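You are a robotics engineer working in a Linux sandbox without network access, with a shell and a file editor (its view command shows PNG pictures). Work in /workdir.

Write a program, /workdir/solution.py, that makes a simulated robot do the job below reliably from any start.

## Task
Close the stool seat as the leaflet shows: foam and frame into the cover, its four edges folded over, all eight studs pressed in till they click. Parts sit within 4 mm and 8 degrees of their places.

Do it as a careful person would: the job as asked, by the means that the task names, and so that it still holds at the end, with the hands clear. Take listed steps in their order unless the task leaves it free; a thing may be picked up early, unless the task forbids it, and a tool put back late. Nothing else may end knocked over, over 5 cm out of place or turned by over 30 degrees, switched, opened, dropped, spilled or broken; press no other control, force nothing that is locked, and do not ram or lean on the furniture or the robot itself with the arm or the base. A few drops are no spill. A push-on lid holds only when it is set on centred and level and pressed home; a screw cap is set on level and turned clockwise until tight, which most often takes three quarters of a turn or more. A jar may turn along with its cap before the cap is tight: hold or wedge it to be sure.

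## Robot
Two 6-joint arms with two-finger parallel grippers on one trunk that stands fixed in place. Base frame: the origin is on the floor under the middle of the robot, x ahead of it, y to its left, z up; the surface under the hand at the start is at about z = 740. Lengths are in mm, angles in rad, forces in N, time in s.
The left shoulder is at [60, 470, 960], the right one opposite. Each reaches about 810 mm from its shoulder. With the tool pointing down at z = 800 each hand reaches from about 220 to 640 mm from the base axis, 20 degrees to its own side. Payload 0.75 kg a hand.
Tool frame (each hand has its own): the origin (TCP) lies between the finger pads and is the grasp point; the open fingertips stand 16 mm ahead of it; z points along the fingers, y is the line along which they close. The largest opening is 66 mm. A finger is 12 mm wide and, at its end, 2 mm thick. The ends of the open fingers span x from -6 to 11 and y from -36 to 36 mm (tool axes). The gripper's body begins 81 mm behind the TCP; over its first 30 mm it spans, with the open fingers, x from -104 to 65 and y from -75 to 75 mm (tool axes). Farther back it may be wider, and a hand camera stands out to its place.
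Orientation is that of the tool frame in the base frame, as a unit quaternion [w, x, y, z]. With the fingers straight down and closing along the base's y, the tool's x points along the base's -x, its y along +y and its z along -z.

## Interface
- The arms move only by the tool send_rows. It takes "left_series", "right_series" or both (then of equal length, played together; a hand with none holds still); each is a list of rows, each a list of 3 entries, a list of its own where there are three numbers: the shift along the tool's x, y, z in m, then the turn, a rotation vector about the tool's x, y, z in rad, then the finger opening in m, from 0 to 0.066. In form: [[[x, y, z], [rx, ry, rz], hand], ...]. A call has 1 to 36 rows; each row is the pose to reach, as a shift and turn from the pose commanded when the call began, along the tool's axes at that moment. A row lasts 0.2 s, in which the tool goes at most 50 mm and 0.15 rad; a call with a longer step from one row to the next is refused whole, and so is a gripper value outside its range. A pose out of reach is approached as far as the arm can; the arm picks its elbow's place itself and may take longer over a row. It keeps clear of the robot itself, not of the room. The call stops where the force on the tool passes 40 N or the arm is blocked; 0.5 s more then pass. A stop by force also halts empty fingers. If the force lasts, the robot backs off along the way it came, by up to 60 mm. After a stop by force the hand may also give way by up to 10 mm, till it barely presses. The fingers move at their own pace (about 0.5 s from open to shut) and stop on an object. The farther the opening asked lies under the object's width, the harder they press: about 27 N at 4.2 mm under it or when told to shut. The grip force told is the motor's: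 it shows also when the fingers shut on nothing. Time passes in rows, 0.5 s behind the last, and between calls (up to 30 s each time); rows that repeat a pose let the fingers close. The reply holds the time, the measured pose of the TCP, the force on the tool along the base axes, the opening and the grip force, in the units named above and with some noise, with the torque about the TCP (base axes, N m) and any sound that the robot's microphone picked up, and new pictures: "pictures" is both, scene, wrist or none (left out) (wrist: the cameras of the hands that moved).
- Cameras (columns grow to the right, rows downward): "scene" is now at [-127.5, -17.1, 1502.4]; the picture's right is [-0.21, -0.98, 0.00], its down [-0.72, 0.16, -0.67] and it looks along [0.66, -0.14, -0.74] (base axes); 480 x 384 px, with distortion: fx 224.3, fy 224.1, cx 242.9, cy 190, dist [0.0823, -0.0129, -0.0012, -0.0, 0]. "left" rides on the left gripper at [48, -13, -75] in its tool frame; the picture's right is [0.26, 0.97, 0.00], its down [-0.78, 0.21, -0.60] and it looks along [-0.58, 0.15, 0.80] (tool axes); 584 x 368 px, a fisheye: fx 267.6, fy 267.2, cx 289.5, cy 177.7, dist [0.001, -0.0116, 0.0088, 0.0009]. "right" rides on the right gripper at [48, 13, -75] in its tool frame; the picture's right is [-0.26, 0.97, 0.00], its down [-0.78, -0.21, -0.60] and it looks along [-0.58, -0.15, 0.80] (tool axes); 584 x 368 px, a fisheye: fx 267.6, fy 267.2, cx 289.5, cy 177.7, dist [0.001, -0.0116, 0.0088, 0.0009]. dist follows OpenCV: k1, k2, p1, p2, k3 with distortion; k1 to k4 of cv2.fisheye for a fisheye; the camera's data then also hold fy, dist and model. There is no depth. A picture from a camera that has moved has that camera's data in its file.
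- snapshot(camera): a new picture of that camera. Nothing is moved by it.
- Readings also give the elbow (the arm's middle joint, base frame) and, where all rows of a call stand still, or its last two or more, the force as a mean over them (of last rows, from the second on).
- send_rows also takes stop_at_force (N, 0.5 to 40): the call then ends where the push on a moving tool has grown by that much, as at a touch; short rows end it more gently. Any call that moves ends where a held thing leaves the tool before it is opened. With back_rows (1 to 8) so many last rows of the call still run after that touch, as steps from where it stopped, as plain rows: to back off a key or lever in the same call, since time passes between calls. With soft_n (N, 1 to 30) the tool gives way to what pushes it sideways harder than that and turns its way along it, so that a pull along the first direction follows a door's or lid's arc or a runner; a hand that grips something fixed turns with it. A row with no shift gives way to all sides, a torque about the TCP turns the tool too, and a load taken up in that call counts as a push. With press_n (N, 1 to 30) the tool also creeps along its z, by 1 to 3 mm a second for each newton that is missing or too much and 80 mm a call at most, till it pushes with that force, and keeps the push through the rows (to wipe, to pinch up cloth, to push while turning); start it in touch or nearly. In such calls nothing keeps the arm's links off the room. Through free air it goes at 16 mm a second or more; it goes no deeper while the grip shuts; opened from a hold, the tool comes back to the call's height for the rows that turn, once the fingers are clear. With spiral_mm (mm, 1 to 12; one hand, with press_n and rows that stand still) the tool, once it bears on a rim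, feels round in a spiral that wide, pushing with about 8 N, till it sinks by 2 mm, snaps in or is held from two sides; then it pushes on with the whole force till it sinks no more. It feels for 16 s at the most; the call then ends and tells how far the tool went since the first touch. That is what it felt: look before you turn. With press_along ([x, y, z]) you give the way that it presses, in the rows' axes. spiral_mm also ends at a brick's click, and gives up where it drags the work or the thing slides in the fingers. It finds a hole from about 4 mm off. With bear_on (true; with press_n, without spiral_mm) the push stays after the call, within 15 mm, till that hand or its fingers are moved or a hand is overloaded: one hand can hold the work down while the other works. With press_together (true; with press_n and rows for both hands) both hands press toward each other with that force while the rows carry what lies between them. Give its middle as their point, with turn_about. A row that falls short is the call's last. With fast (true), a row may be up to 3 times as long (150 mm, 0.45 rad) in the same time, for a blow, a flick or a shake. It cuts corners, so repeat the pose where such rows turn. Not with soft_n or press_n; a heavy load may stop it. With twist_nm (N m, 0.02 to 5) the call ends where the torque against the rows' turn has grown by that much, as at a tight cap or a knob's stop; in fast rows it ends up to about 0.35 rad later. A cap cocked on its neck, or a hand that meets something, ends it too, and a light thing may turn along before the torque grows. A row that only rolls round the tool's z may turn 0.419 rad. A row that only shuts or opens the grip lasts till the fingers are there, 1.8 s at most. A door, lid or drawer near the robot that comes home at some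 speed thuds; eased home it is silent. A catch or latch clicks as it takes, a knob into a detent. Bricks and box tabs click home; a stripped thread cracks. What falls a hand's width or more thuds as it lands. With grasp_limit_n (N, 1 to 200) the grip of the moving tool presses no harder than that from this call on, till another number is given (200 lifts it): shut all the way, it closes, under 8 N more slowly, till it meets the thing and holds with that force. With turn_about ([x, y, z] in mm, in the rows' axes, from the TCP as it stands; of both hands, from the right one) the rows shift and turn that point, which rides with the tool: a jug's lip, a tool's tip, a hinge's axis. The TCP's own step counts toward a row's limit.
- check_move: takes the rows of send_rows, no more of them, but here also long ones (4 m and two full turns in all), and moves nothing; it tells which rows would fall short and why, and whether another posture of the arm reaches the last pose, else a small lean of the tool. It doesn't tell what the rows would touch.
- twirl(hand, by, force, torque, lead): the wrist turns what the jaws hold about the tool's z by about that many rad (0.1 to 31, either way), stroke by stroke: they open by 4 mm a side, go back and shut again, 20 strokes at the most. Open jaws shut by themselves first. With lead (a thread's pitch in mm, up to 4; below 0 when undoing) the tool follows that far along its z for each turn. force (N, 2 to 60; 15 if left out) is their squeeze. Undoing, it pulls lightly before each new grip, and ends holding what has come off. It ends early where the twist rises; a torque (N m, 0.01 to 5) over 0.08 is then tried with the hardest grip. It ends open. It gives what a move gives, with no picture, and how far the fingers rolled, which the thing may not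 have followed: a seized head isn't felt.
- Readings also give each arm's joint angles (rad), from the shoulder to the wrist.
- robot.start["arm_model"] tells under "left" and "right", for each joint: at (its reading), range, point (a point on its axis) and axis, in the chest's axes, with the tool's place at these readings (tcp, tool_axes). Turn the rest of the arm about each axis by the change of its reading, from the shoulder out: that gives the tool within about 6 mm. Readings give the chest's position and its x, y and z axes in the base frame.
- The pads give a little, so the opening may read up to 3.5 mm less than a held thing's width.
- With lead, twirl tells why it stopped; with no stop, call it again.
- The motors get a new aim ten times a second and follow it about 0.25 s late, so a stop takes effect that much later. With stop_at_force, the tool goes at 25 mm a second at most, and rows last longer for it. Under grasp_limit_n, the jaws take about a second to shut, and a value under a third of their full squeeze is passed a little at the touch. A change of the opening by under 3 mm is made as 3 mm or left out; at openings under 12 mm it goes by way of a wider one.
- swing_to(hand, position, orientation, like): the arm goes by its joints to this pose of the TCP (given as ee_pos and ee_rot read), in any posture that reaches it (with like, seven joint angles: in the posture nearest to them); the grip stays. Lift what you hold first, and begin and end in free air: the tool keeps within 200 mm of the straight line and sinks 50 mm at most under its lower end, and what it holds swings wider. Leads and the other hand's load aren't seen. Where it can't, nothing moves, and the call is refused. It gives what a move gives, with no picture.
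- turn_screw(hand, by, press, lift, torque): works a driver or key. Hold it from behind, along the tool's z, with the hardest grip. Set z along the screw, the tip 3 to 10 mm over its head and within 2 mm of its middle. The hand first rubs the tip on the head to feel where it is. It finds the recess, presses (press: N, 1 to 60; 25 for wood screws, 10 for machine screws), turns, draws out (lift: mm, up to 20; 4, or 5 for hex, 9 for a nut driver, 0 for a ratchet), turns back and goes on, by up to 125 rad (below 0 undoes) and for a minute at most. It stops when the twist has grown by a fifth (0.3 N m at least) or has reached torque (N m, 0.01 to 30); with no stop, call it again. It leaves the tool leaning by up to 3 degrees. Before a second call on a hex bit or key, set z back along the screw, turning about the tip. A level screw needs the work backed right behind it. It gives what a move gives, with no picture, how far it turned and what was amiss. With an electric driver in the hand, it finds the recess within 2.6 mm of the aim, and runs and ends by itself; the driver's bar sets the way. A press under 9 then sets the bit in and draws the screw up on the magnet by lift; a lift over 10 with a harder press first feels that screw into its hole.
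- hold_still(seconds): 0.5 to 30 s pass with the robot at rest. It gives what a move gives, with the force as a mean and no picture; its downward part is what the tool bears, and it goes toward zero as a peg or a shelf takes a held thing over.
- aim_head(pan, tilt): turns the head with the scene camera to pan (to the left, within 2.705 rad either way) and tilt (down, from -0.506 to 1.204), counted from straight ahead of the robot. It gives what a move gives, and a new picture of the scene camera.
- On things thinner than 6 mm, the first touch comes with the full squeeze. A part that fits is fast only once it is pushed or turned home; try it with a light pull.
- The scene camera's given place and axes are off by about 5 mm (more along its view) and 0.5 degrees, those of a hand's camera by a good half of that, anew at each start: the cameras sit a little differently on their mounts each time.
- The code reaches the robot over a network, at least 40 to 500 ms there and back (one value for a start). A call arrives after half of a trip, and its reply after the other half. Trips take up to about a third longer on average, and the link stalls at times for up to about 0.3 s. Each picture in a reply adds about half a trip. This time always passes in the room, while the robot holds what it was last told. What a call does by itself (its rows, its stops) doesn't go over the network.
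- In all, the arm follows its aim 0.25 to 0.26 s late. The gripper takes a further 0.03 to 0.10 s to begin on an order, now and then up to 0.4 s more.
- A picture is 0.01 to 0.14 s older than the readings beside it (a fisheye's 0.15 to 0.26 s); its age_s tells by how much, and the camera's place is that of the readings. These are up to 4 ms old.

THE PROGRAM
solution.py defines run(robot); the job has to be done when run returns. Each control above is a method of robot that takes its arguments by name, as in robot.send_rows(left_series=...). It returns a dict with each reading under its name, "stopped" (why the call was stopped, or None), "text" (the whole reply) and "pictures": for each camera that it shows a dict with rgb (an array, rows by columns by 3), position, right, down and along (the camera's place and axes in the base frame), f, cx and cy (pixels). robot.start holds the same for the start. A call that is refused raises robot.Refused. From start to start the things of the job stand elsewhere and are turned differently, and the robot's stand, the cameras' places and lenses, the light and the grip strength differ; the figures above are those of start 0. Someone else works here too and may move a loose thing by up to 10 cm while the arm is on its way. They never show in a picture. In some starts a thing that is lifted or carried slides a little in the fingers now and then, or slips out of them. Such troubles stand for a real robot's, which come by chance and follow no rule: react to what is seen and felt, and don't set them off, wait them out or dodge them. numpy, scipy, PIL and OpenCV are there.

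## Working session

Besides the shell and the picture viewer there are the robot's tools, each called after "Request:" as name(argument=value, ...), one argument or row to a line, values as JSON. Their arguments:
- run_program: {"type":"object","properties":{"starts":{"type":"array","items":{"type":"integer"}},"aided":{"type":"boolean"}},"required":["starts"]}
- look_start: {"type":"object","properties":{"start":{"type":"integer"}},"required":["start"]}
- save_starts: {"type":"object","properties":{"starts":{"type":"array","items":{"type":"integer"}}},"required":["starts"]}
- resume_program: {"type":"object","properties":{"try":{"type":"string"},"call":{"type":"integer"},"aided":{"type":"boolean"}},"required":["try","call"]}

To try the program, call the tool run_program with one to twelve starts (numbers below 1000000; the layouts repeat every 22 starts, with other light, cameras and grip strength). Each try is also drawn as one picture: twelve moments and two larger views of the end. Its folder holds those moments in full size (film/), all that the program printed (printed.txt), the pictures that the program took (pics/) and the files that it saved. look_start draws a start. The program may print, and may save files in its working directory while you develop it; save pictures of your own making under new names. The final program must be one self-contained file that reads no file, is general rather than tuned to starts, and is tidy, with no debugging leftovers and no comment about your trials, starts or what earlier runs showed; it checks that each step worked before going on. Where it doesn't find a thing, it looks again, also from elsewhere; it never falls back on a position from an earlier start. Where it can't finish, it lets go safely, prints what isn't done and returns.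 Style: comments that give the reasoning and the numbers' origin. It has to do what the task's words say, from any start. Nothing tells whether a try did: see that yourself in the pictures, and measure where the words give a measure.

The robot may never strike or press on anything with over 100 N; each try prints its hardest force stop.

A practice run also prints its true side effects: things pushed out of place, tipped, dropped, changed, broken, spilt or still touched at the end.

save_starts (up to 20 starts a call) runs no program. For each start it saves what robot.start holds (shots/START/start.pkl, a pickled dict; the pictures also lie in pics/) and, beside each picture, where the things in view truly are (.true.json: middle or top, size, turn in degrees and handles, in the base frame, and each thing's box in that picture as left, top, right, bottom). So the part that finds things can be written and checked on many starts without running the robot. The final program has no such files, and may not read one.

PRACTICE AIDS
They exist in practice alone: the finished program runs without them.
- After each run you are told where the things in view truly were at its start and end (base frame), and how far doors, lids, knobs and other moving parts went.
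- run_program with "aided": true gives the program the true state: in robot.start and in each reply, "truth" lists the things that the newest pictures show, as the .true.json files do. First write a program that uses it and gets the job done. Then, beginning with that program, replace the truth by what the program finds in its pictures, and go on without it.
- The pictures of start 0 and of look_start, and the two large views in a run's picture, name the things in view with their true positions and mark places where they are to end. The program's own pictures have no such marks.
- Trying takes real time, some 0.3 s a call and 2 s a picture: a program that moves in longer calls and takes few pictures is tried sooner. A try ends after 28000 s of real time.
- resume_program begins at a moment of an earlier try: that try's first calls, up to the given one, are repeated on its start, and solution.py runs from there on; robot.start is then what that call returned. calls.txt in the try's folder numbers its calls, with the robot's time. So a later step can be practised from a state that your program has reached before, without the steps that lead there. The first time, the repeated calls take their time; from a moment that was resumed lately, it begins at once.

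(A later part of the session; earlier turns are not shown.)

```bash
cd /workdir; sed -n 1,270p src/60_cell.py
```

```text
# ---------------------------------------------------------------- the workplace

VIEW = unit(np.array([-0.33, 0.0, 0.94]))       # the middle of the view past the open fingers
# Where the things can be: the middle and the reach of the field, and the turns (degrees).
BETWEEN = level(420, 0, 0), (190, 640), range(0, 180, 5)        # the base plate and the leaflet
FIELDS = {"cover": BETWEEN, "foam": BETWEEN, "frame": BETWEEN,
          "leaflet": (level(690, 0, 0), (190, 320), range(-25, 25, 5)),
          "block left": (level(600, 300, 0), (180, 220), range(0, 180, 6)),
          "block right": (level(600, -380, 0), (180, 220), range(0, 180, 6))}
PARTS = ("cover", "foam", "frame")


def kind(name):
    return name.split()[0]


def grey_for(pic, name):
    return pic.rgb @ np.float32(COLOURS.get(kind(name), (1, 0, 0)))


class Stud:
    """A loose stud, or a dark spot that may be one."""

    def __init__(self, pose, sure, pin=0):
        self.pose, self.sure = pose, sure
        self.pin = pin          # how many edge points of its pin have been seen from near

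    def among(self, studs):
        """Those that are the same as this one: two heads are at least 17 mm apart."""
        return [stud for stud in studs if np.linalg.norm(stud.pose.p - self.pose.p) < 15]


class Cell:
    """The robot and what it knows of the things around it."""

    def __init__(self, robot):
        self.robot = robot
        self.map = Map(robot.start)
        self.arms = {hand: Arm(robot, hand, self.map) for hand in SIDE}
        self.things = {}                # each thing's pose, as last seen
        self.handled = set()            # the parts that have been lifted, and so may have fallen
        self.inside = []                # the parts that are in the cover
        self.frame_seat = Pose(p=SEATS["frame"] * UP)       # the frame's pose in the cover's axes
        self.folded = set()             # the cover's edges that are
        self.studs = []                 # those that are loose
        self.sought = []                # the places at which a hand has gone for one
        self.tried = []                 # the tool poses with which it was to be taken
        self.filled = set()             # the holes that have a stud
        self.clicked = set()            # and those whose stud has snapped in
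        self.settings = [0] * 8         # how often a stud has been brought to each hole
        self.foldings = [0] * 4         # how often each edge has been led over
        self.wall = -612.0              # its y; the nearest it can be, until it is seen
        self.random = np.random.default_rng(0)

    def other(self, arm):
        return self.arms["left" if arm.hand == "right" else "right"]

    # ------------------------------------------------------------ what is in the way

    def holder(self, name):
        return next((arm for arm in self.arms.values() if arm.holds == name), None)

    def pose(self, name):
        arm = self.holder(name)
        return arm.pose * arm.held if arm else self.things[name]

    def socket(self, k):
        """The pose of a stud that is in hole k."""
        return self.things["cover"] * Pose(p=HOLES[k] + SUNK * UP)

    def boxes(self, name):
        pose = self.pose(name)
        if name == "leaflet":       # the board, and the stand behind it
            return [box(pose * Pose(rot_y(30 * DEG)), (-3, -211, 0), (8, 211, 303)),
                    box(pose, (100, -211, 0), (200, 211, 170))]
        if name != "cover":
            x, y, z = SIZES[kind(name)]
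            return [box(pose, (-x, -y, 0), (x, y, z))]
        framed = "frame" in self.inside
        found = [box(pose, (-HINGE[0], -HINGE[1], 0), (*HINGE, SEATS["frame"] + 2 if self.inside else 4))]
        for k in range(4):
            side, out, half = pose * quarter(k), HINGE[k % 2], HINGE[1 - k % 2]
            top = SEAT_TOP if k in self.folded else FRAME_TOP if framed else RIM
            found.append(box(side, (WINDOW[k % 2] if framed else out - 3, -half, 0), (out, half, top)))
            if k not in self.folded:
                found.append(box(side * Pose(rot_y(OPEN), (out, 0, RIM)), (-42, 6 - half, 12), (0, half - 6, 18)))
        return found

    def obstacles(self, arm=None, without=()):
        """All that an arm has to keep clear of, the other arm included."""
        boxes = [box(FLOOR, (-500, -2000, 0), (2000, self.wall, 1500))]
        boxes += [TABLE_TOP] * ("table" not in without) + TRUNK * ("trunk" not in without)
        boxes += [b for name in self.things if name not in without and not (arm and arm.holds == name)
                  for b in self.boxes(name)]
        balls = [arm_balls(a.hand, a.q, a.balls(loaded=False)) for a in self.arms.values()
                 if a is not arm and a not in without]
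        if "studs" not in without:
            balls += [moved_balls(STUD_BALLS, stud.pose) for stud in self.studs if stud not in without]
            balls += [np.r_[self.socket(k).p, 10.5] for k in self.filled]
        return Obstacles(boxes, balls)

    def floor(self, points, margin=0):
        """The height of what a stud would rest on at these places, with the blocks grown by a margin."""
        z = np.full(len(points), TABLE)
        for name, pose in self.things.items():
            apart = np.abs((~pose)(points)[:, :2])
            if kind(name) == "block":
                z[(apart - margin < SIZES["block"][:2]).all(1)] += SIZES["block"][2]
            elif name == "cover":
                z[(apart < HINGE).all(1)] = TABLE + SEAT_TOP
                z[(apart < WINDOW).all(1)] = TABLE + SEATS["frame"] + 2
        return z

    # ------------------------------------------------------------ going places

    def cost(self, arm, tools, balls, obstacles, margin=8.0, finger_margin=None):
        """How awkward and tight some tool poses are for an arm; infinite where one won't do."""
        path = []
        for tool in tools:
            path.append(inverse(arm.hand, tool))
            if not within_range(path[-1]):
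                return np.inf
        spare = np.inf
        for q in path:
            gaps = obstacles.gaps(arm_balls(arm.hand, q, balls)) - margin
            gaps[:20] += 0 if finger_margin is None else margin - finger_margin
            spare = min(spare, gaps.min())
            if spare < 0:
                return np.inf
        return max(map(awkward, path)) + 2 / (1 + spare)

    def travel(self, arm, tool, without=()):
        """Goes to a pose by the shortest of some routes that keep clear."""
        obstacles, balls = self.obstacles(arm, without), arm.balls()

        def clearance(q):
            return obstacles.gaps(arm_balls(arm.hand, q, balls)).min()

        def clear(a, b):
            """20 mm are kept for lag and corner cutting, less only near a tight end."""
            for q in np.linspace(a, b, int(np.abs((b - a) * JOINT_REACH).sum() / 18) + 2)[::-1]:
                away = [np.abs((q - end) * JOINT_REACH).sum() for end in (start, goal)]
                if clearance(q) < min(20, *(c - 1 + 0.1 * d for c, d in zip(at_ends, away))):
                    return False
            return True

        start, goal = arm.q, arm.joints(tool)
        at_ends = clearance(start), clearance(goal)
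        for route in self.routes(arm.hand, start, goal):
            if all(clear(a, b) for a, b in zip(route, route[1:])):
                return arm.follow([q for a, b in zip(route, route[1:]) for q in np.linspace(a, b, 9)[1:]], 32)
        raise Trouble("no clear way for the %s arm" % arm.hand)

    def routes(self, hand, start, goal):
        """The direct way, ways with the ends lifted or drawn back, then ways round at random."""
        def off(q, up, back):
            tool = forward(hand, q)
            return inverse(hand, tool + (up * UP - back * heading(bearing(tool.p - shoulder(hand)))))

        yield [start, goal]
        shifts = [(0, 0), (50, 0), (60, 60), (130, 30), (130, 130), (220, 100)]
        pairs = sorted(itertools.product(shifts, shifts), key=np.sum)[1:]
        lifted = [[start, off(start, *a), off(goal, *b), goal] for a, b in pairs]
        lifted = [route for route in lifted if all(q is not None for q in route)]
        yield from lifted
        for _ in range(300 if lifted else 0):
            route = lifted[self.random.integers(len(lifted))]
            via = (route[1] + route[2]) / 2 + self.random.normal([0, -0.3, 0, 0, 0, 0], 0.35)
            if within_range(via):
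                yield route[:2] + [via] + route[2:]

    def park(self, *arms):
        """In front of its shoulder and high, an arm hides little from the head's camera."""
        for arm in arms or self.arms.values():
            tool = Pose(tool_axes(0), [330, -440 * SIDE[arm.hand], 1010])
            if arm.pose.apart(tool, 100) > 50:
                self.travel(arm, tool)

    def make_way(self, arm, tool):
        """Parks the other arm if it is near the middle, or near where this one is going."""
        other = self.other(arm)
        if other.pose.p[1] * SIDE[other.hand] > -150 or np.linalg.norm(other.pose.p - tool.p) < 450:
            self.park(other)

    def views(self, arm, target, distances, count, leans=(-30, 40), margin=30):
        """Random tool poses, in reach and in the clear, from which the camera looks at a point."""
        obstacles, balls, seat = self.obstacles(arm), arm.balls(), self.map.seat(arm.hand)
        for _ in range(count):
            turn, lean, tip, distance = self.random.uniform(*zip((-100, 100), leans, (-25, 25), distances))
            R = tool_axes(bearing(target - shoulder(arm.hand)) + turn * DEG, lean * DEG) @ rot(tip * DEG * OUT)
            tool = pinned(R, seat.p + distance * VIEW, target)
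            if self.cost(arm, [tool], balls, obstacles, margin) < np.inf:
                yield tool

    def in_view(self, arm, tool, points, obstacles):
        """Which points the hand's camera would show clear of the fingers and of obstacles."""
        camera = tool * self.map.seat(arm.hand)
        X = unit((~camera)(points))
        # The picture spans 60 degrees aside and 35 upward; the fingers begin 8 above its middle.
        shown = (X[:, 2] > 0.6) & (X[:, 1] > -0.55) & ((X[:, 1] < -0.14) | (np.abs(X[:, 0] + 0.05) < 0.22))
        shown[shown] = ~obstacles.hide(camera.p, points[shown])
        return shown

    # ------------------------------------------------------------ seeing the parts

    def outline(self, name, frame_seat=None):
        holder = self.holder(name)
        if name == "foam" and holder:   # all of it shrinks with the 28 mm bridge that the fingers squeeze
            return Outline(squashed(FOAM.points, None, 1 - (holder.width - 1) / 28), *FOAM.vectors[1:], FOAM.part)
        if name != "cover":
            return OUTLINES[kind(name)]
        parts = [edge_outline(k, k in self.folded) for k in range(4)]
        if "frame" in self.inside:      # its holes lie under the edges, so only its window counts
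            parts.append(joined([rectangle(WINDOW, 20, -1, 8)], INSIDE).moved(frame_seat or self.frame_seat))
        whole = joined(parts)
        return whole.only((cdist(whole.points, HOLES[sorted(self.filled)] + SEAT_TOP * UP) > 12).all(1))

    def fit(self, pic, name, around, span, turns, degrees=0.7):
        """Searches a picture for a thing around a pose. Gives the best fit, if that is good."""
        outline, grey = self.outline(name), grey_for(pic, name)
        hiding = self.obstacles(self.arms.get(pic.name), (name, "table", "studs"))
        if pic.fisheye:
            cell, tries, reaches, mm, tilt = 4.0, 3, (12, 8, 5, 3, 2, 2), 6 * degrees, degrees
        else:       # from the head, height and tilt cannot be told
            cell, tries, reaches, mm, tilt = 6.0, 6, (4, 3, 2, 2), [6, 6, 0.3], 0.03
        best = None
        for guess in [around] + search(pic, grey, outline, around, span, np.array(turns) * DEG, cell, tries):
            shown = outline.only(~hiding.hide(pic.camera.p, guess(outline.points + UP)))
            if len(shown.points) < 20:
                continue
            fit = Fit(pic, grey, shown, guess, reaches, mm, [tilt, tilt, 2])
            if best is None or fit.count - fit.surprise > best.count - best.surprise:
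                best = fit
            if pic.fisheye and fit.share > 0.85:
                break
        enough = (0.2 if pic.fisheye else 0.3) * len(outline.points)
        return best if best and best.share > 0.6 and best.count > enough else None

    def enter(self, name, fit):
        """Takes a thing's pose from a fit. The parts look the same when turned half round."""
        half_turn = name == "cover" and fit.pose.yaw < 0
        self.things[name] = fit.pose * quarter(2 * half_turn)

    def aloft(self, name):
        """Whether a part has fallen onto something."""
        return name in self.handled and (self.things[name].tilt > 3 * DEG or self.things[name].p[2] > TABLE + 10)

    def resting(self, name):
        """A thing's last pose; if it lies on the table, made level again."""
        pose = self.things[name]
        return pose if self.aloft(name) else level(*pose.p[:2], pose.yaw)

    def sight(self, pic, name, span=16):
        """Updates a thing from a picture, if it is within span of where it was."""
        turn = min(span // 15 * 3, 15)
        fit = self.fit(pic, name, self.resting(name), (span, span), range(-turn, turn + 1, 3))
        if fit:
            self.enter(name, fit)
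        return fit

    def overview(self):
        return self.map.correct(Picture("scene", self.robot.snapshot(camera="scene")["pictures"]["scene"]))

    def locate(self, *names):
        """Finds things anew: from the head, else with the arms out of its way, else from a hand."""
        pic = self.overview()
        for name in names:
            fit = self.fit(pic, name, *FIELDS[name])
            if not fit:
                self.park()
```

```bash
cd /workdir; sed -n 270,520p src/60_cell.py
```

```text
                self.park()
                pic = self.overview()
                fit = self.fit(pic, name, *FIELDS[name])
            if fit:
                self.enter(name, fit)
            else:
                self.seek(name)
        return pic

    def seek(self, name):
        """Looks along a thing's field from high above, with the hands that are free."""
        field, span, turns = FIELDS[name]
        likely = self.things.get(name, field).p[1] / (2 if name in self.handled else 1)     # on its way to the middle
        for y in sorted(np.arange(-480, 481, 120), key=lambda y: abs(y - likely)):
            arm, around = self.arms["left" if y > 0 else "right"], field + [0, y - field.p[1], 0]
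            arm = self.other(arm) if arm.holds else arm
            self.park(self.other(arm))
            points, hiding = around(grid(*[range(-180, 181, 60)] * 2, [70])), self.obstacles(arm)
            tool = max(self.views(arm, around.p, (380, 480), 300, (-20, 20), 80), default=None,
                       key=lambda tool: self.in_view(arm, tool, points, hiding).sum())
            if tool is None:
                continue
            arm.grip(66)
            self.travel(arm, tool)
            pic = arm.look()
            if name in SEATS:
                fit = self.fit_fallen(pic, name, around, (span[0], 110))
            else:
                fit = self.fit(pic, name, around, (span[0], 110), turns, degrees=3)
            if fit:
                self.enter(name, fit)
                return pic
        raise Trouble("the %s is not to be seen" % name)

    def fit_fallen(self, pic, name, around, span):
        """Searches for a part that may lie aslant, and as high as on the cover's open edges."""
        outline, grey, fits = self.outline(name), grey_for(pic, name), []
        for height in 0, 30, 60:
            for guess in search(pic, grey, outline, around + height * UP, span, np.arange(0, 180, 5) * DEG, 5.0, 3):
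                fits += [Fit(pic, grey, outline, guess * Pose(rot([x, y, 0])), (16, 12, 9, 6, 4, 3, 2, 2), 25, [12, 12, 4])
                         for x, y in np.vstack([[0, 0], 15 * DEG * RING[::3]])]
        fit = max(fits, key=lambda fit: fit.count)
        return fit if fit.share > 0.7 and fit.count > 0.45 * len(outline.points) else None

    def confirm(self, arm, name, within=12.0):
        """Looks at a thing from where the hand is, else from the head.

        A plan that was made for another place is given up."""
        before = self.things[name]
        fit = self.sight(arm.look(), name) or self.sight(self.overview(), name)
        if not fit or self.things[name].apart(before, 150) > within:
            raise Trouble("the %s is not where it was" % name)

    def see_room(self, pic):
        """Finds the blocks, and the wall on the right, where the table's purple ends."""
        for name in ("block left", "block right"):
            fit = self.fit(pic, name, *FIELDS[name])
            if fit and fit.share > 0.85:
                self.enter(name, fit)
        ys = np.arange(-580, -800, -4.0)
        points = grid(np.arange(250, 850, 10.0), ys, [TABLE])
        tint = sample(np.log((pic.rgb[..., 2] + 5) / (pic.rgb[..., 1] + 5)), pic.project(points))
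        fall = -gaussian_filter1d(tint.reshape(-1, len(ys)), 1.5, order=1)
        # The wall shows along the whole table; an arm or a part covers under half of that.
        self.wall = ys[np.median(fall, 0).argmax()] + 6

    # ------------------------------------------------------------ seeing the studs

    def plain(self, pic, points, reach):
        """Whether a stud's head at each point would show whole in a hand picture, and within reach."""
        uv, rim = pic.project(points)[:, None], 11 * pic.scale(points)[:, None, None] * RING
        shown = sample(pic.free, uv + rim, cv2.INTER_NEAREST).all(1) & (pic.f[0] < reach * pic.scale(points))
        shown[shown] = ~self.obstacles(self.arms[pic.name], ("studs",)).hide(pic.camera.p, points[shown])
        return shown

    def table_grid(self, step):
        """The table is 1200 mm long from the wall, and begins at x = 215."""
        return grid(np.arange(215, 850, step), self.wall + np.arange(10, 1200, step), [0.0])

    def fit_seated(self, pic, k, raised=0.0, within=7):
        """The fit of the stud in hole k, if there is one. A stud that stands on the frame is 11 mm higher."""
        socket = self.socket(k) + raised * UP
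        fit = fit_stud(pic, socket, [3, 3, 1.5], [2, 2, 0.01], 6, pin=False)
        off = (~socket)(fit.pose.p)
        return fit if fit.score > 16 and np.linalg.norm(off[:2]) < within and off[2] < 5.5 else None

    def failures(self, stud):
        return sum(np.linalg.norm(place - stud.pose.p) < 15 for place in self.sought)

    def note_studs(self, pic, reach=340):
        """Replaces what is known of the studs and their blocks by what a hand picture shows."""
        for name in self.things:
            if kind(name) == "block" and pic.shows(self.things[name](BLOCK.points)).mean() > 0.3:
                self.sight(pic, name)
        points = self.table_grid(2.0)
        points = points[np.linalg.norm(points[:, :2] - pic.camera.p[:2], axis=1) < reach]
        low, high = (self.floor(points, margin) for margin in (0, 20))
        points = np.vstack([points + np.outer(low + 15, UP), (points + np.outer(high + 15, UP))[high > low]])
        sockets = self.things["cover"](HOLES + SUNK * UP)
        found = []
        for spot, share in itertools.islice(dark_spots(pic, points[pic.shows(points)]), 25):
            if not self.plain(pic, spot[None], reach)[0]:
                continue
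            aside = off_ray(sockets, pic.camera.p, spot)
            k, at_hole = int(aside.argmin()), len(self.folded) == 4 and bool(aside.min() < 18)
            if at_hole and (k in self.filled or self.fit_seated(pic, k)):
                self.filled.add(k)
                continue
            floor = TABLE + SEAT_TOP if at_hole else spot[2] - 15
            rests = RESTS + LEANING * at_hole + ON_BLOCK * bool(floor == TABLE + SIZES["block"][2])
            fit, pin = make_out_stud(pic, spot, floor, rests), 0
            for old in self.studs:      # what was seen of its pin before holds, if it fits as well
                if old.pin and np.linalg.norm(old.pose.p - fit.pose.p) < 18:
                    again = fit_stud(pic, along_ray(pic, old.pose, fit.pose.p), 4, [3, 3, 0.01])
                    if again.score > fit.score - 3:
                        fit, pin = again, old.pin
            if fit.score > 22:
                pin = max(pin, (fit.good & (fit.part == 1)).sum() * (pic.scale(spot) > 1))
                found.append((fit.score, Stud(fit.pose, True, pin)))
            elif share > 0.7 and not at_hole:
                found.append((0, Stud(Pose(p=spot), False)))
        new = []
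        for _, stud in sorted(found, key=lambda pair: -pair[0]):
            if all(off_ray(other.pose.p, pic.camera.p, stud.pose.p) > 11 for other in new):
                new.append(stud)
        self.studs = new + [old for old in self.studs
                            if not old.among(new) and not self.plain(pic, old.pose.p[None], reach)[0]]
        return new

    def promise(self, cells):
        """How much a look at each cell of the table promises, by the head's picture.

        There a stud is a dot of 5 px, at least a third darker than the table. What
        the arms and the things hide is uncertain."""
        self.park()
        pic = self.locate("cover")
        points = cells[:, None] + grid(range(-12, 13, 4), range(-12, 13, 4), [4])
        uv, rim = pic.project(points), 21 * pic.scale(points)[..., None, None] * RING
        light = np.log(cv2.GaussianBlur(pic.vivid, (0, 0), 0.7) + 3)
        dot = (np.sort(sample(light, uv[..., None, :] + rim))[..., 2] - sample(light, uv)).max(1) > 0.25
        hiding = self.obstacles(without=("studs", "table"))
        hidden = np.any([hiding.hide(pic.camera.p, cells + [x, y, 0]) for x, y in 30 * RING[::2]], axis=0)
        weights = np.where(hidden, 1 + 4 * dot, 0.05 + 30 * dot) * (hiding.gaps(np.c_[cells, np.zeros(len(cells))]) > 0)
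        known = [stud.pose.p for stud in self.studs if stud.sure] + [self.socket(k).p for k in self.filled]
        if known:
            weights[cdist(cells, known).min(1) < 30] = 0.05
        return weights

    def sweep(self, wanted, views):
        """Looks over the table, each time where most is to be expected, until enough studs are known."""
        points = self.table_grid(26.0)
        points[:, 2] = self.floor(points) + 12
        reach = cdist(points, [shoulder(hand) for hand in SIDE]).min(1)
        weights = self.promise(points) * np.where(points[:, 0] > 400, 1, 0.2) * np.where(reach < 800, 1, 0.05)
        for _ in range(views):
            if sum(stud.sure for stud in self.studs) >= min(wanted, len(HOLES) - len(self.filled)):
                return
            options = []
            for arm in (a for a in self.arms.values() if not a.holds):
                hiding = self.obstacles(arm, ("studs",))
                for target in points[self.random.choice(len(points), 40, p=weights / weights.sum())]:
                    for tool in self.views(arm, target, (200, 270), 6, (-5, 40)):
                        near = np.linalg.norm(points - tool(self.map.seat(arm.hand).p), axis=1) < 290
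                        options.append((self.in_view(arm, tool, points, hiding) & near, arm, tool))
            if options:
                shown, arm, tool = max(options, key=lambda option: weights[option[0]].sum())
                arm.grip(66)
                self.make_way(arm, tool)
                self.travel(arm, tool)
                pic = arm.look()
                self.note_studs(pic)
                weights[shown] *= 0.3
                weights[self.plain(pic, points, 300)] *= 0.02

    # ------------------------------------------------------------ the first look round

    def survey(self):
        """Finds the things from the head, calibrates each arm by them, and looks for the studs."""
        self.robot.aim_head(pan=0.0, tilt=0.85)
        for arm in self.arms.values():
            arm.grip(66)
            self.park(arm)
            arm.resync()
        self.see_room(self.locate(*PARTS, "leaflet"))
        anchors = self.anchor({})
        for arm in self.arms.values():
            for _ in range(3):      # a part that is moved meanwhile spoils the round
                before, count = anchors, len(self.map.sightings)
                self.calibrate(arm, {name: key for name, (key, _) in anchors.items()})
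                anchors = self.anchor(anchors, count)
                if all(anchors[name] is before[name] for name in PARTS):
                    break
        self.see_room(self.locate(*PARTS, "leaflet"))
        self.sweep(len(HOLES), 8)

    def anchor(self, anchors, count=None):
        """Gives each part's key in the map, and some of its pixels in the head's picture.

        A part that has moved gets a new key, and the sightings after the first count are dropped."""
        anchors, pic = dict(anchors), self.locate(*PARTS)
        for name in PARTS:
            fit = self.fit(pic, name, self.resting(name), (6, 6), [0])
            if fit is None:
                raise Trouble("the %s does not show well from the head" % name)
            corners = pic.pixels(fit.relative(100 * np.c_[RING, np.zeros(12)]))
            if name not in anchors or cdist(corners, anchors[name][1]).min(1).max() > 1:
                if count is not None:
                    self.map.forget_since(count)
                anchors[name], count = ((name, len(self.map.values)), corners), None
                self.map.note(pic, fit, anchors[name][0])
        return anchors

    def see_fingers(self, pic):
        """The fingertips in the picture tell how the camera sits on the hand."""
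        tool = pic.camera * ~self.map.seat(pic.name)
        fits = [Fit(pic, pic.rgb[..., 0], finger_outline(pic.gap), tool * Pose(p=shift), (14, 10, 6, 4, 2, 2),
                    3, 0.3, free=np.ones_like(pic.free))
                for shift in np.vstack([np.zeros(3), 3.5 * np.eye(3), -3.5 * np.eye(3)])]
        best = max(fits, key=lambda fit: fit.count)
        if best.count > 0.9 * len(best.seen):
            self.map.note(pic, best)
        return best.count > 0.9 * len(best.seen)

    def calibrate(self, arm, keys, count=8):
        """Looks at the two nearest parts from postures that differ as much as may be."""
        near = sorted(PARTS, key=lambda name: np.linalg.norm(self.things[name].p - shoulder(arm.hand)))[:2]
        # The arm may as yet be 40 mm from where it is read.
        choices = [[arm.joints(tool) for tool in self.views(arm, self.things[name](40 * UP), (220, 330), 300,
                                                             (-30, 25), 60)] for name in near]
        picked = [arm.q]
        for k in range(count):
            picked.append(max(choices[k % 2] or choices[0], key=lambda q: np.linalg.norm(
                (picked - q) * [2, 2, 1.5, 1, 1.3, 0.7], axis=1).min()))
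        del picked[0]
        fingers = 0
        for k in range(count):
            self.travel(arm, forward(arm.hand, picked.pop(np.abs(picked - arm.q).max(1).argmin())))
            pic = arm.look()
            fingers += fingers < 2 and self.see_fingers(pic)
            for name in near:
                arm.mask(pic, 5 if fingers else 20)
                if pic.shows(self.things[name](self.outline(name).points)).mean() > 0.45:
                    span, turn = (60, 12) if k < 3 else (24, 6)
                    around = level(*self.map.values[keys[name]])
                    fit = self.fit(pic, name, around, (span, span), range(-turn, turn + 1, 3), 3)
                    if fit and fit.count > 0.3 * len(fit.seen):
                        self.map.note(pic, fit, keys[name])
                        self.things[name] = level(*self.map.values[keys[name]])
        self.park(arm)
```

```bash
cd /workdir; cat src/70_parts.py
```

```text
# ---------------------------------------------------------------- foam, frame and edges

# The cover's working places, midway between the arms. At the far one a finger has room
# between its front edge and the base plate; at the near one each arm reaches all of it.
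FAR, NEAR = np.array([406.0, 0, TABLE]), np.array([367.0, 0, TABLE])
# What the cover is drawn by as it fills: its wall, the foam's holes, the frame's window.
# Each has the height of the fingertips, then the reach from the middle and the
# fingers' gap towards a short side and towards a long one.
HANDLES = [(34, (138, 66), (123, 66)), (26, (57, 20), (22, 66)), (52, (81, 66), (71, 66))]
GRIP_GAPS = {"foam": 48, "frame": 66}
# The fingertips' way round a hinge (outward, up): in under the edge, over the top, down onto it.
FOLD = [(47, 1), (41, 9), (33, 20), (24, 28), (13, 32), (-3, 32), (-15, 27), (-22, 20), (-25, 15)]


def best(options, lack):
    """The rest of the option whose first entry, its cost, is lowest."""
    option = min(options, key=lambda option: option[0], default=[np.inf])
    if option[0] == np.inf:
        raise Trouble(lack)
    return option[1:]


def part_grips(name):
    """Costs and tool poses, in the part's axes, for taking it."""
    if name == "foam":      # by the bridge between its two holes, half way down
        for k, lean in itertools.product((1, 3), range(10, 41, 6)):
            R = tool_axes(0, lean * DEG)
            yield ((lean - 22) / 25) ** 2, quarter(k) * pinned(R, TIP, [0.3 * lean, 0, 21])
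    else:                   # by the middle of a rail, with the tips above the cover's wall
        for k, way, lean in itertools.product(range(4), (1, -1), (0, 15, -15)):
            middle = (SIZES["frame"][k % 2] + WINDOW[k % 2]) / 2
            R = tool_axes(way * 90 * DEG, lean * DEG)
            yield abs(lean) / 20 + (k % 2 == 0), quarter(k) * pinned(R, TIP, [middle, 0, 8])


def seat(cover, name, half_turns):
    return cover * Pose(p=SEATS[name] * UP) * quarter(2 * half_turns)


class Upholsterer(Cell):
    """Puts foam and frame into the cover and folds its edges."""

    # ------------------------------------------------------------ moving the cover

    def room_toward(self, goal):
        """The shift (cover's axes) that slides the cover nearest to a place without its meeting a thing.

        Falling short in x counts threefold, since that decides what the arms can reach.
        A stud is pushed along only where the cover would else stay far off."""
        cover, wall = self.resting("cover"), rectangle(HINGE, 15, 1, 0).points
        margins = np.where(np.abs(wall[:, 1]) < 45, 45, 8)      # room for the fingers at the short edges
        wall = cover(wall)
        aboard = [stud for stud in self.studs if stud.pose.p[2] > TABLE + RIM - 5]
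        skipped = ("cover", "table", "trunk", *aboard, *self.arms.values(), *(a.holds for a in self.arms.values()))
        firm, loose = (self.obstacles(without=skipped + more) for more in (("studs",), ()))

        def meets(obstacles, shift):
            corner = shift * ([1, 0, 0] if shift[0] < -20 else [0, 1, 0])       # as draw_cover goes
            spare = [obstacles.gaps(np.c_[wall + s, margins]).min()
                     for s in (0, corner / 2, corner, (corner + shift) / 2, shift)]
            return min(spare) < min(0, spare[0] - 2)

        way, options = (goal - cover.p) * [1, 1, 0], []
        way[0] = max(way[0], PLATE + 15 - wall[:, 0].min())
        for x, y in grid(np.linspace(1, 0, 7) * way[0], np.r_[way[1] + np.arange(-40, 41, 10), np.linspace(0, way[1], 6)]):
            shift = np.array([x, y, 0])
            if not meets(firm, shift):
                options.append((np.abs(way - shift) @ [3, 1, 0] + 60 * meets(loose, shift), shift))
        return best(options, "the cover is hemmed in")[0] @ cover.R

    def draw_cover(self, goal):
        """Slides the cover to a place, by two fingertips against one of its inner sides after another."""
        height, *sides = HANDLES[len(self.inside)]
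        for _ in range(5):
            x, y, _ = self.room_toward(goal)
            if abs(x) < 15 and abs(y) < 9:
                return
            k = 1 + 2 * (y < 0) if abs(x) < 15 or y * self.things["cover"].R[0, 1] < -20 else 2 * (x < 0)
            (inner, gap), way = sides[k % 2], abs((x, y)[k % 2])
            side, options = self.things["cover"] * quarter(k), []
            for arm in (a for a in self.arms.values() if not a.holds):
                obstacles, balls = self.obstacles(arm, (self.other(arm),)), hand_balls(arm.hand, gap)[20:]
                for lean, roll in itertools.product(range(-10, 36, 5), (0, np.pi)):
                    # A finger reaches 5 beyond its tip's middle, and widens at 20 degrees.
                    out = inner - 5 - 13 * np.tan(max(20 - lean, 0) * DEG)
                    hook = pinned(tool_axes(0, lean * DEG) @ rot_z(roll), TIP, [out, 0, height])
                    tools = [side * (hook + shift) for shift in ([-12, 0, 60], [-12, 0, 0], [way, 0, 0])]
                    options.append((self.cost(arm, tools, balls, obstacles) + abs(lean - 20) / 30, arm, hook))
            arm, hook = best(options, "no arm can slide the cover")
            self.park(self.other(arm))
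            arm.grip(gap)
            self.travel(arm, side * (hook + [-12, 0, 60]))
            self.confirm(arm, "cover")
            side = self.things["cover"] * quarter(k)
            arm.reach(side * (hook + [-12, 0, 25]), 8)
            arm.go(side * (hook + [-12, 0, 0]), pace=5)
            # Fingertips 66 mm apart can also turn it square, by some 0.15 degrees a millimetre.
            turn = np.clip(90 * DEG - self.things["cover"].yaw, -way * gap / 26000, way * gap / 26000)
            side *= level(way, 0, turn, 0)
            arm.drive(side * hook, 5)
            self.things["cover"] = side * quarter(-k)
            arm.go(side * (hook + [-10, 0, 2]), side * (hook + [-10, 0, 60]), pace=8, free=False)
            self.park(arm)
            self.locate("cover")

    # ------------------------------------------------------------ foam and frame

    def seat_cost(self, arm, name, grip, cover):
        """The cost of laying a part into a cover with this grip, and the half turn that goes with it."""
        obstacles = self.obstacles(arm, ("cover", name, self.other(arm)))
        balls = hand_balls(arm.hand, GRIP_GAPS[name])
        return min((self.cost(arm, [seat(cover, name, k) * grip + z * UP for z in (0, 100)], balls, obstacles), k)
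                   for k in (0, 1))

    def plan_part(self, name, cover):
        part, options = self.things[name], []
        for arm in self.arms.values():
            obstacles, balls = self.obstacles(arm, (name, self.other(arm))), hand_balls(arm.hand, GRIP_GAPS[name])
            for cost, grip in part_grips(name):
                tools = [part * grip, (part * grip).back(70), part * grip + 100 * UP]
                cost += min(self.cost(arm, tools, balls, obstacles, 10, 3),
                            self.cost(arm, tools, balls, obstacles, 5, -4) + 10)    # the open edges give way
                if cost < np.inf:
                    options.append((cost + self.seat_cost(arm, name, grip, cover)[0], arm, grip))
        return best(options, "no grip takes the %s into the cover" % name)

    def take_part(self, name):
        try:
            arm, grip = self.plan_part(name, self.things["cover"])
        except Trouble:
            arm, grip = self.plan_part(name, Pose(self.things["cover"].R, FAR))
        self.park(self.other(arm))
        arm.grip(GRIP_GAPS[name])
        self.travel(arm, (self.things[name] * grip).back(70))
        self.confirm(arm, name)
        arm.reach((self.things[name] * grip).back(32))
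        self.confirm(arm, name, 6)
        tool = self.things[name] * grip
        arm.reach(tool.back(22), 6)
        arm.go(tool, pace=6)
        low, high = (10, 32) if name == "foam" else (45, 58)    # the bridge gives, the rail does not
        if not low < arm.grip(0) < high:
            raise Trouble("the fingers missed the %s" % name)
        arm.carry(name, self.things[name])
        self.handled.add(name)
        arm.go(tool + 3 * UP, tool + (self.way_out(name) + 3 * UP), pace=5, free=False)
        arm.go(arm.pose + 105 * UP, pace=12)
        return arm

    def way_out(self, name):
        """The shift that frees a part from under the cover's edges and the base plate, which would catch it."""
        if self.aloft(name):
            return np.zeros(3)
        part, cover = self.things[name], self.things["cover"]
        apart = (~cover)(part.p)[:2] / HINGE
        away = cover.R[:, np.abs(apart).argmax()] * np.sign(apart[np.abs(apart).argmax()]) * [1, 1, 0]
        rim = part(rectangle(SIZES[name], 0, 1, 0).points)
        for distance in range(0, 80, 5):        # the open edges stand out by 40 mm
            shift = distance * away
            shift[0] = max(shift[0], PLATE + 18 - rim[:, 0].min())
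            if (np.abs((~cover)(rim + shift)[:, :2]) - HINGE).max(1).min() > 48:
                break
        return shift

    def watch(self, watcher, name):
        """Brings the free hand to where it sees most of the cover and of the part over it, steeply."""
        middle, eye = self.things["cover"](60 * UP), self.map.seat(watcher.hand).p
        points = [self.pose(n)(self.outline(n).points[::3] + UP) for n in ("cover", name)]
        hiding = self.obstacles(watcher, ("cover", name))
        options = [(-np.prod([self.in_view(watcher, tool, p, hiding).mean() for p in points])
                    * unit(tool(eye) - middle)[2] ** 2, tool)
                   for tool in self.views(watcher, middle, (280, 420), 900, (-10, 30), 50)]
        watcher.grip(66)
        self.travel(watcher, *best(options, "no place to watch from"))

    def see_load(self, arm, watcher, span):
        """Sees the cover and the held part in one picture, so that the arms' errors drop out."""
        pic = watcher.look()
        if not self.sight(pic, "cover", span):
            raise Trouble("the cover is not where it was")
        if arm.holds == "frame":
            fit = self.fit(pic, "frame", self.pose("frame"), (span, span), range(-6, 7, 3), 1.5)
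            if not fit:
                raise Trouble("the frame does not show in the hand")
        else:
            # White on white, only the foam's holes and its near side show. That will
            # do, since it can slide and tip between the fingers but not move across them.
            foam, outline = arm.pose * arm.gripped, self.outline("foam")
            near = (((~foam)(pic.camera.p) - outline.points) * outline.darker).sum(1) > 0
            shown = ~self.obstacles(watcher, ("foam",)).hide(pic.camera.p, foam(outline.points + UP))
            fit = Fit(pic, grey_for(pic, "foam"), outline.only(shown & (near | (outline.part == INSIDE))), foam,
                      (10, 6, 4, 2, 2), [1.5, 3, 3], [3, 0.4, 0.4], warp=squashed, play=[0.03])
        arm.held = ~arm.pose * fit.pose
        return fit

    def put_in(self, name):
        if name not in self.handled:
            self.locate(name, "cover")
            if not self.inside:
                self.draw_cover(FAR)
        elif not self.holder(name):
            self.sight(self.seek(name), "cover", 30)
            if self.seated(name):       # it has fallen right into its place
                return self.leave_in(name)
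        arm = self.holder(name) or self.take_part(name)
        watcher = self.other(arm)
        if self.seat_cost(arm, name, ~arm.held, self.things["cover"])[0] == np.inf:
            self.draw_cover(FAR)
        cost, half_turns = self.seat_cost(arm, name, ~arm.held, self.things["cover"])
        if cost == np.inf:
            raise Trouble("the cover is out of the %s arm's reach" % arm.hand)

        def over(height):
            """The tool's pose with the part's underside that high in the cover's axes."""
            return seat(self.things["cover"], name, half_turns) * ~arm.held + (height - SEATS[name]) * UP

        self.park(watcher)
        self.travel(arm, over(104))
        self.watch(watcher, name)
        self.see_load(arm, watcher, 30)
        for height in (78, RIM + 8, RIM + 8, RIM + 8):      # over the open edges, then just over the wall
            arm.reach(over(height), 6, point=arm.held.p, within=1, degrees=0.6)
            self.see_load(arm, watcher, 8)
            if height == RIM + 8 and (over(height) * arm.held).apart(self.pose(name), 120) < 2:
                break
        arm.go(over(SEATS[name] - 2), pace=4, free=False)
        self.see_load(arm, watcher, 8)
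        if not self.seated(name):
            raise Trouble("the %s has not gone right into the cover" % name)
        self.park(watcher)
        arm.grip(48 if name == "foam" else 60)
        self.leave_in(name)
        arm.go(arm.pose.back(60), pace=8, free=False)
        self.park(arm)

    def seated(self, name):
        """A frame that rests on the wall is at least 5 mm high on that side; the foam would be 45."""
        pose = ~self.things["cover"] * self.pose(name)
        return (np.abs(pose.p[:2]).max() < 5 and pose.tilt < 3 * DEG and abs(wrap(pose.yaw, np.pi)) < 4 * DEG
                and pose.p[2] < SEATS[name] + (3 if name == "frame" else 8))

    def leave_in(self, name):
        del self.things[name]
        self.inside.append(name)

    # ------------------------------------------------------------ the edges

    def eyelet(self, k):
        return self.things["cover"] * Pose(p=HOLES[k] + (SEAT_TOP + 0.2) * UP)

    def fit_eyelet(self, pic, k):
        """The fit of the brass ring round hole k, which shows only where the edge is down.

        In the shade its outer rim is the clear one, in the glare its inner one."""
        ring, blue = self.eyelet(k), grey_for(pic, "eyelet")
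        # Levelled off, so that the black hole within a shining ring makes no edge.
        blue = np.maximum(blue, 0.45 * np.percentile(sample(blue, pic.project(ring(1.5 * EYELET.points))), 70))
        reaches = np.maximum(np.array([4, 2.5, 0, 0]) * pic.scale(ring.p), 2)
        for grey, rim in (blue, EYELET), (pic.rgb[..., 0], EYELET_HOLE):
            for x, y in np.vstack([[0, 0], 6 * RING[::2]]):
                fit = Fit(pic, grey, rim, ring + [x, y, 0], reaches, [3, 3, 0.7], 0.01)
                # The frame's own hole, 1.3 mm smaller, would pass for a ring with much glare.
                if fit.count >= 16 and fit.share > 0.75 and fit.x[6] < 0.8 * pic.scale(ring.p):
                    return fit

    def inspect(self, arm, k):
        """Looks at the cover from above, and tells whether edge k is down."""
        points = self.things["cover"](self.outline("cover").points[::3] + UP)
        rings = np.vstack([self.eyelet(j)(2 * EYELET.points[::10] + UP) for j in EDGE_HOLES[k]])
        hiding = self.obstacles(arm, ("cover", "studs"))
        options = [(awkward(arm.joints(tool)) / 20 - sum(self.in_view(arm, tool, p, hiding).mean() for p in (points, rings)), tool)
                   for tool in self.views(arm, self.things["cover"](60 * UP), (250, 320), 400, (-20, 10))]
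        arm.grip(66)
        self.travel(arm, *best(options, "no place to look at the cover from"))
        pic = arm.look()
        for _ in range(2):      # as the edge is thought to lie, else the other way
            fit = self.sight(pic, "cover", 30)
            if fit:
                break
            self.folded ^= {k}
        else:
            raise Trouble("the cover is not where it was")
        down = (k in self.folded and fit.good[fit.part == k].sum() > max(20, 0.5 * fit.seen[fit.part == k].sum())
                or any(self.fit_eyelet(pic, j) for j in EDGE_HOLES[k]))
        self.folded = self.folded - {k} | ({k} if down else set())
        fit = Fit(pic, grey_for(pic, "cover"), self.outline("cover", Pose(p=SEATS["frame"] * UP)), self.things["cover"],
                  (4, 3, 2, 2), 4, 0.7, warp=frame_shifted, play=[2, 2, DEG])
        self.frame_seat = level(*fit.x[7:], SEATS["frame"])
        return down

    def plan_fold(self, k):
        hinge = self.things["cover"] * quarter(k) * Pose(p=(HINGE[k % 2], 0, RIM))
        options = []
        for arm in (a for a in self.arms.values() if not a.holds):
            around = [self.obstacles(arm, (self.other(arm), *skip)) for skip in ((), ("cover",))]
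            balls = hand_balls(arm.hand, 0)
            # The leans keep the finger's tapering side about upright against the edge.
            # They come down 18 mm outside it, or 11 where there is no more room.
            for (lean, roll), aside, along, wide in itertools.product(
                    ((20, 0), (12, 180), (5, 180), (0, 180)), range(-40, 41, 10), (0, 40, -40, 70, -70), (57, 50)):
                R = rot(aside * DEG * OUT) @ tool_axes(np.pi, lean * DEG) @ rot_z(roll * DEG)
                hooks = [pinned(R, TIP, [out, along, up]) for out, up in [(wide, 55), (wide, 35), (wide, 0)] + FOLD]
                tools = [hinge * hooks[i] for i in (0, 2, -1)]
                cost = self.cost(arm, tools, balls, around[1], 6, 3)
                if cost < np.inf and self.cost(arm, tools, balls[20:], around[0], 5) < np.inf:
                    cost += abs(aside) / 30 + abs(along) / 100 + (20 - lean) / 50 + (57 - wide) / 4
                    options.append((cost, arm, hooks))
        return best(options, "an edge is out of reach")

    def fold(self, k):
        """Lifts edge k over with the shut fingers and lays it onto the frame."""
        self.draw_cover(FAR if k == 1 else NEAR)
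        arm, hooks = self.plan_fold(k)
        self.park(self.other(arm))
        if self.inspect(arm, k):
            return
        hinge = self.things["cover"] * quarter(k) * Pose(p=(HINGE[k % 2], 0, RIM))
        # Where an edge has not stayed down, the fingers follow it farther in and down.
        tools = [hinge * hook for hook in hooks[:-1] + [hooks[-1] + self.foldings[k] * np.array([-3, 0, -2])]]
        self.foldings[k] += 1
        arm.grip(0)
        self.travel(arm, tools[0])
        arm.reach(tools[1], 8)
        arm.go(tools[2], pace=6)
        arm.go(*tools[3:-2], pace=5, free=False)
        arm.go(*tools[-2:], pace=2, free=False)
        self.folded.add(k)
        arm.go(tools[-1] + 45 * UP, pace=10, free=False)
        if not self.inspect(arm, k):
            raise Trouble("the edge has not stayed down")

    def smooth(self, arm, k):
        """Presses edge k down again in its middle: a pin that is drawn back can take it along."""
        spot = self.things["cover"](HOLES[list(EDGE_HOLES[k])].mean(0) + SEAT_TOP * UP)
        obstacles, balls = self.obstacles(arm), hand_balls(arm.hand, 0)
        tools = [pinned(tool_axes(bearing(spot - shoulder(arm.hand)), lean * DEG), TIP, spot) for lean in range(0, 41, 10)]
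        tool, = best([(self.cost(arm, [tool + 5 * UP, tool + 50 * UP], balls, obstacles, 5, 0), tool) for tool in tools],
                     "an edge is out of reach")
        arm.grip(0)
        self.travel(arm, tool + 50 * UP)
        arm.go(tool + 12 * UP, pace=6)
        arm.go(tool + -3 * UP, pace=3, free=False)
        arm.go(tool + 50 * UP, pace=10, free=False)
        if not self.inspect(arm, k):
            self.fold(k)
```

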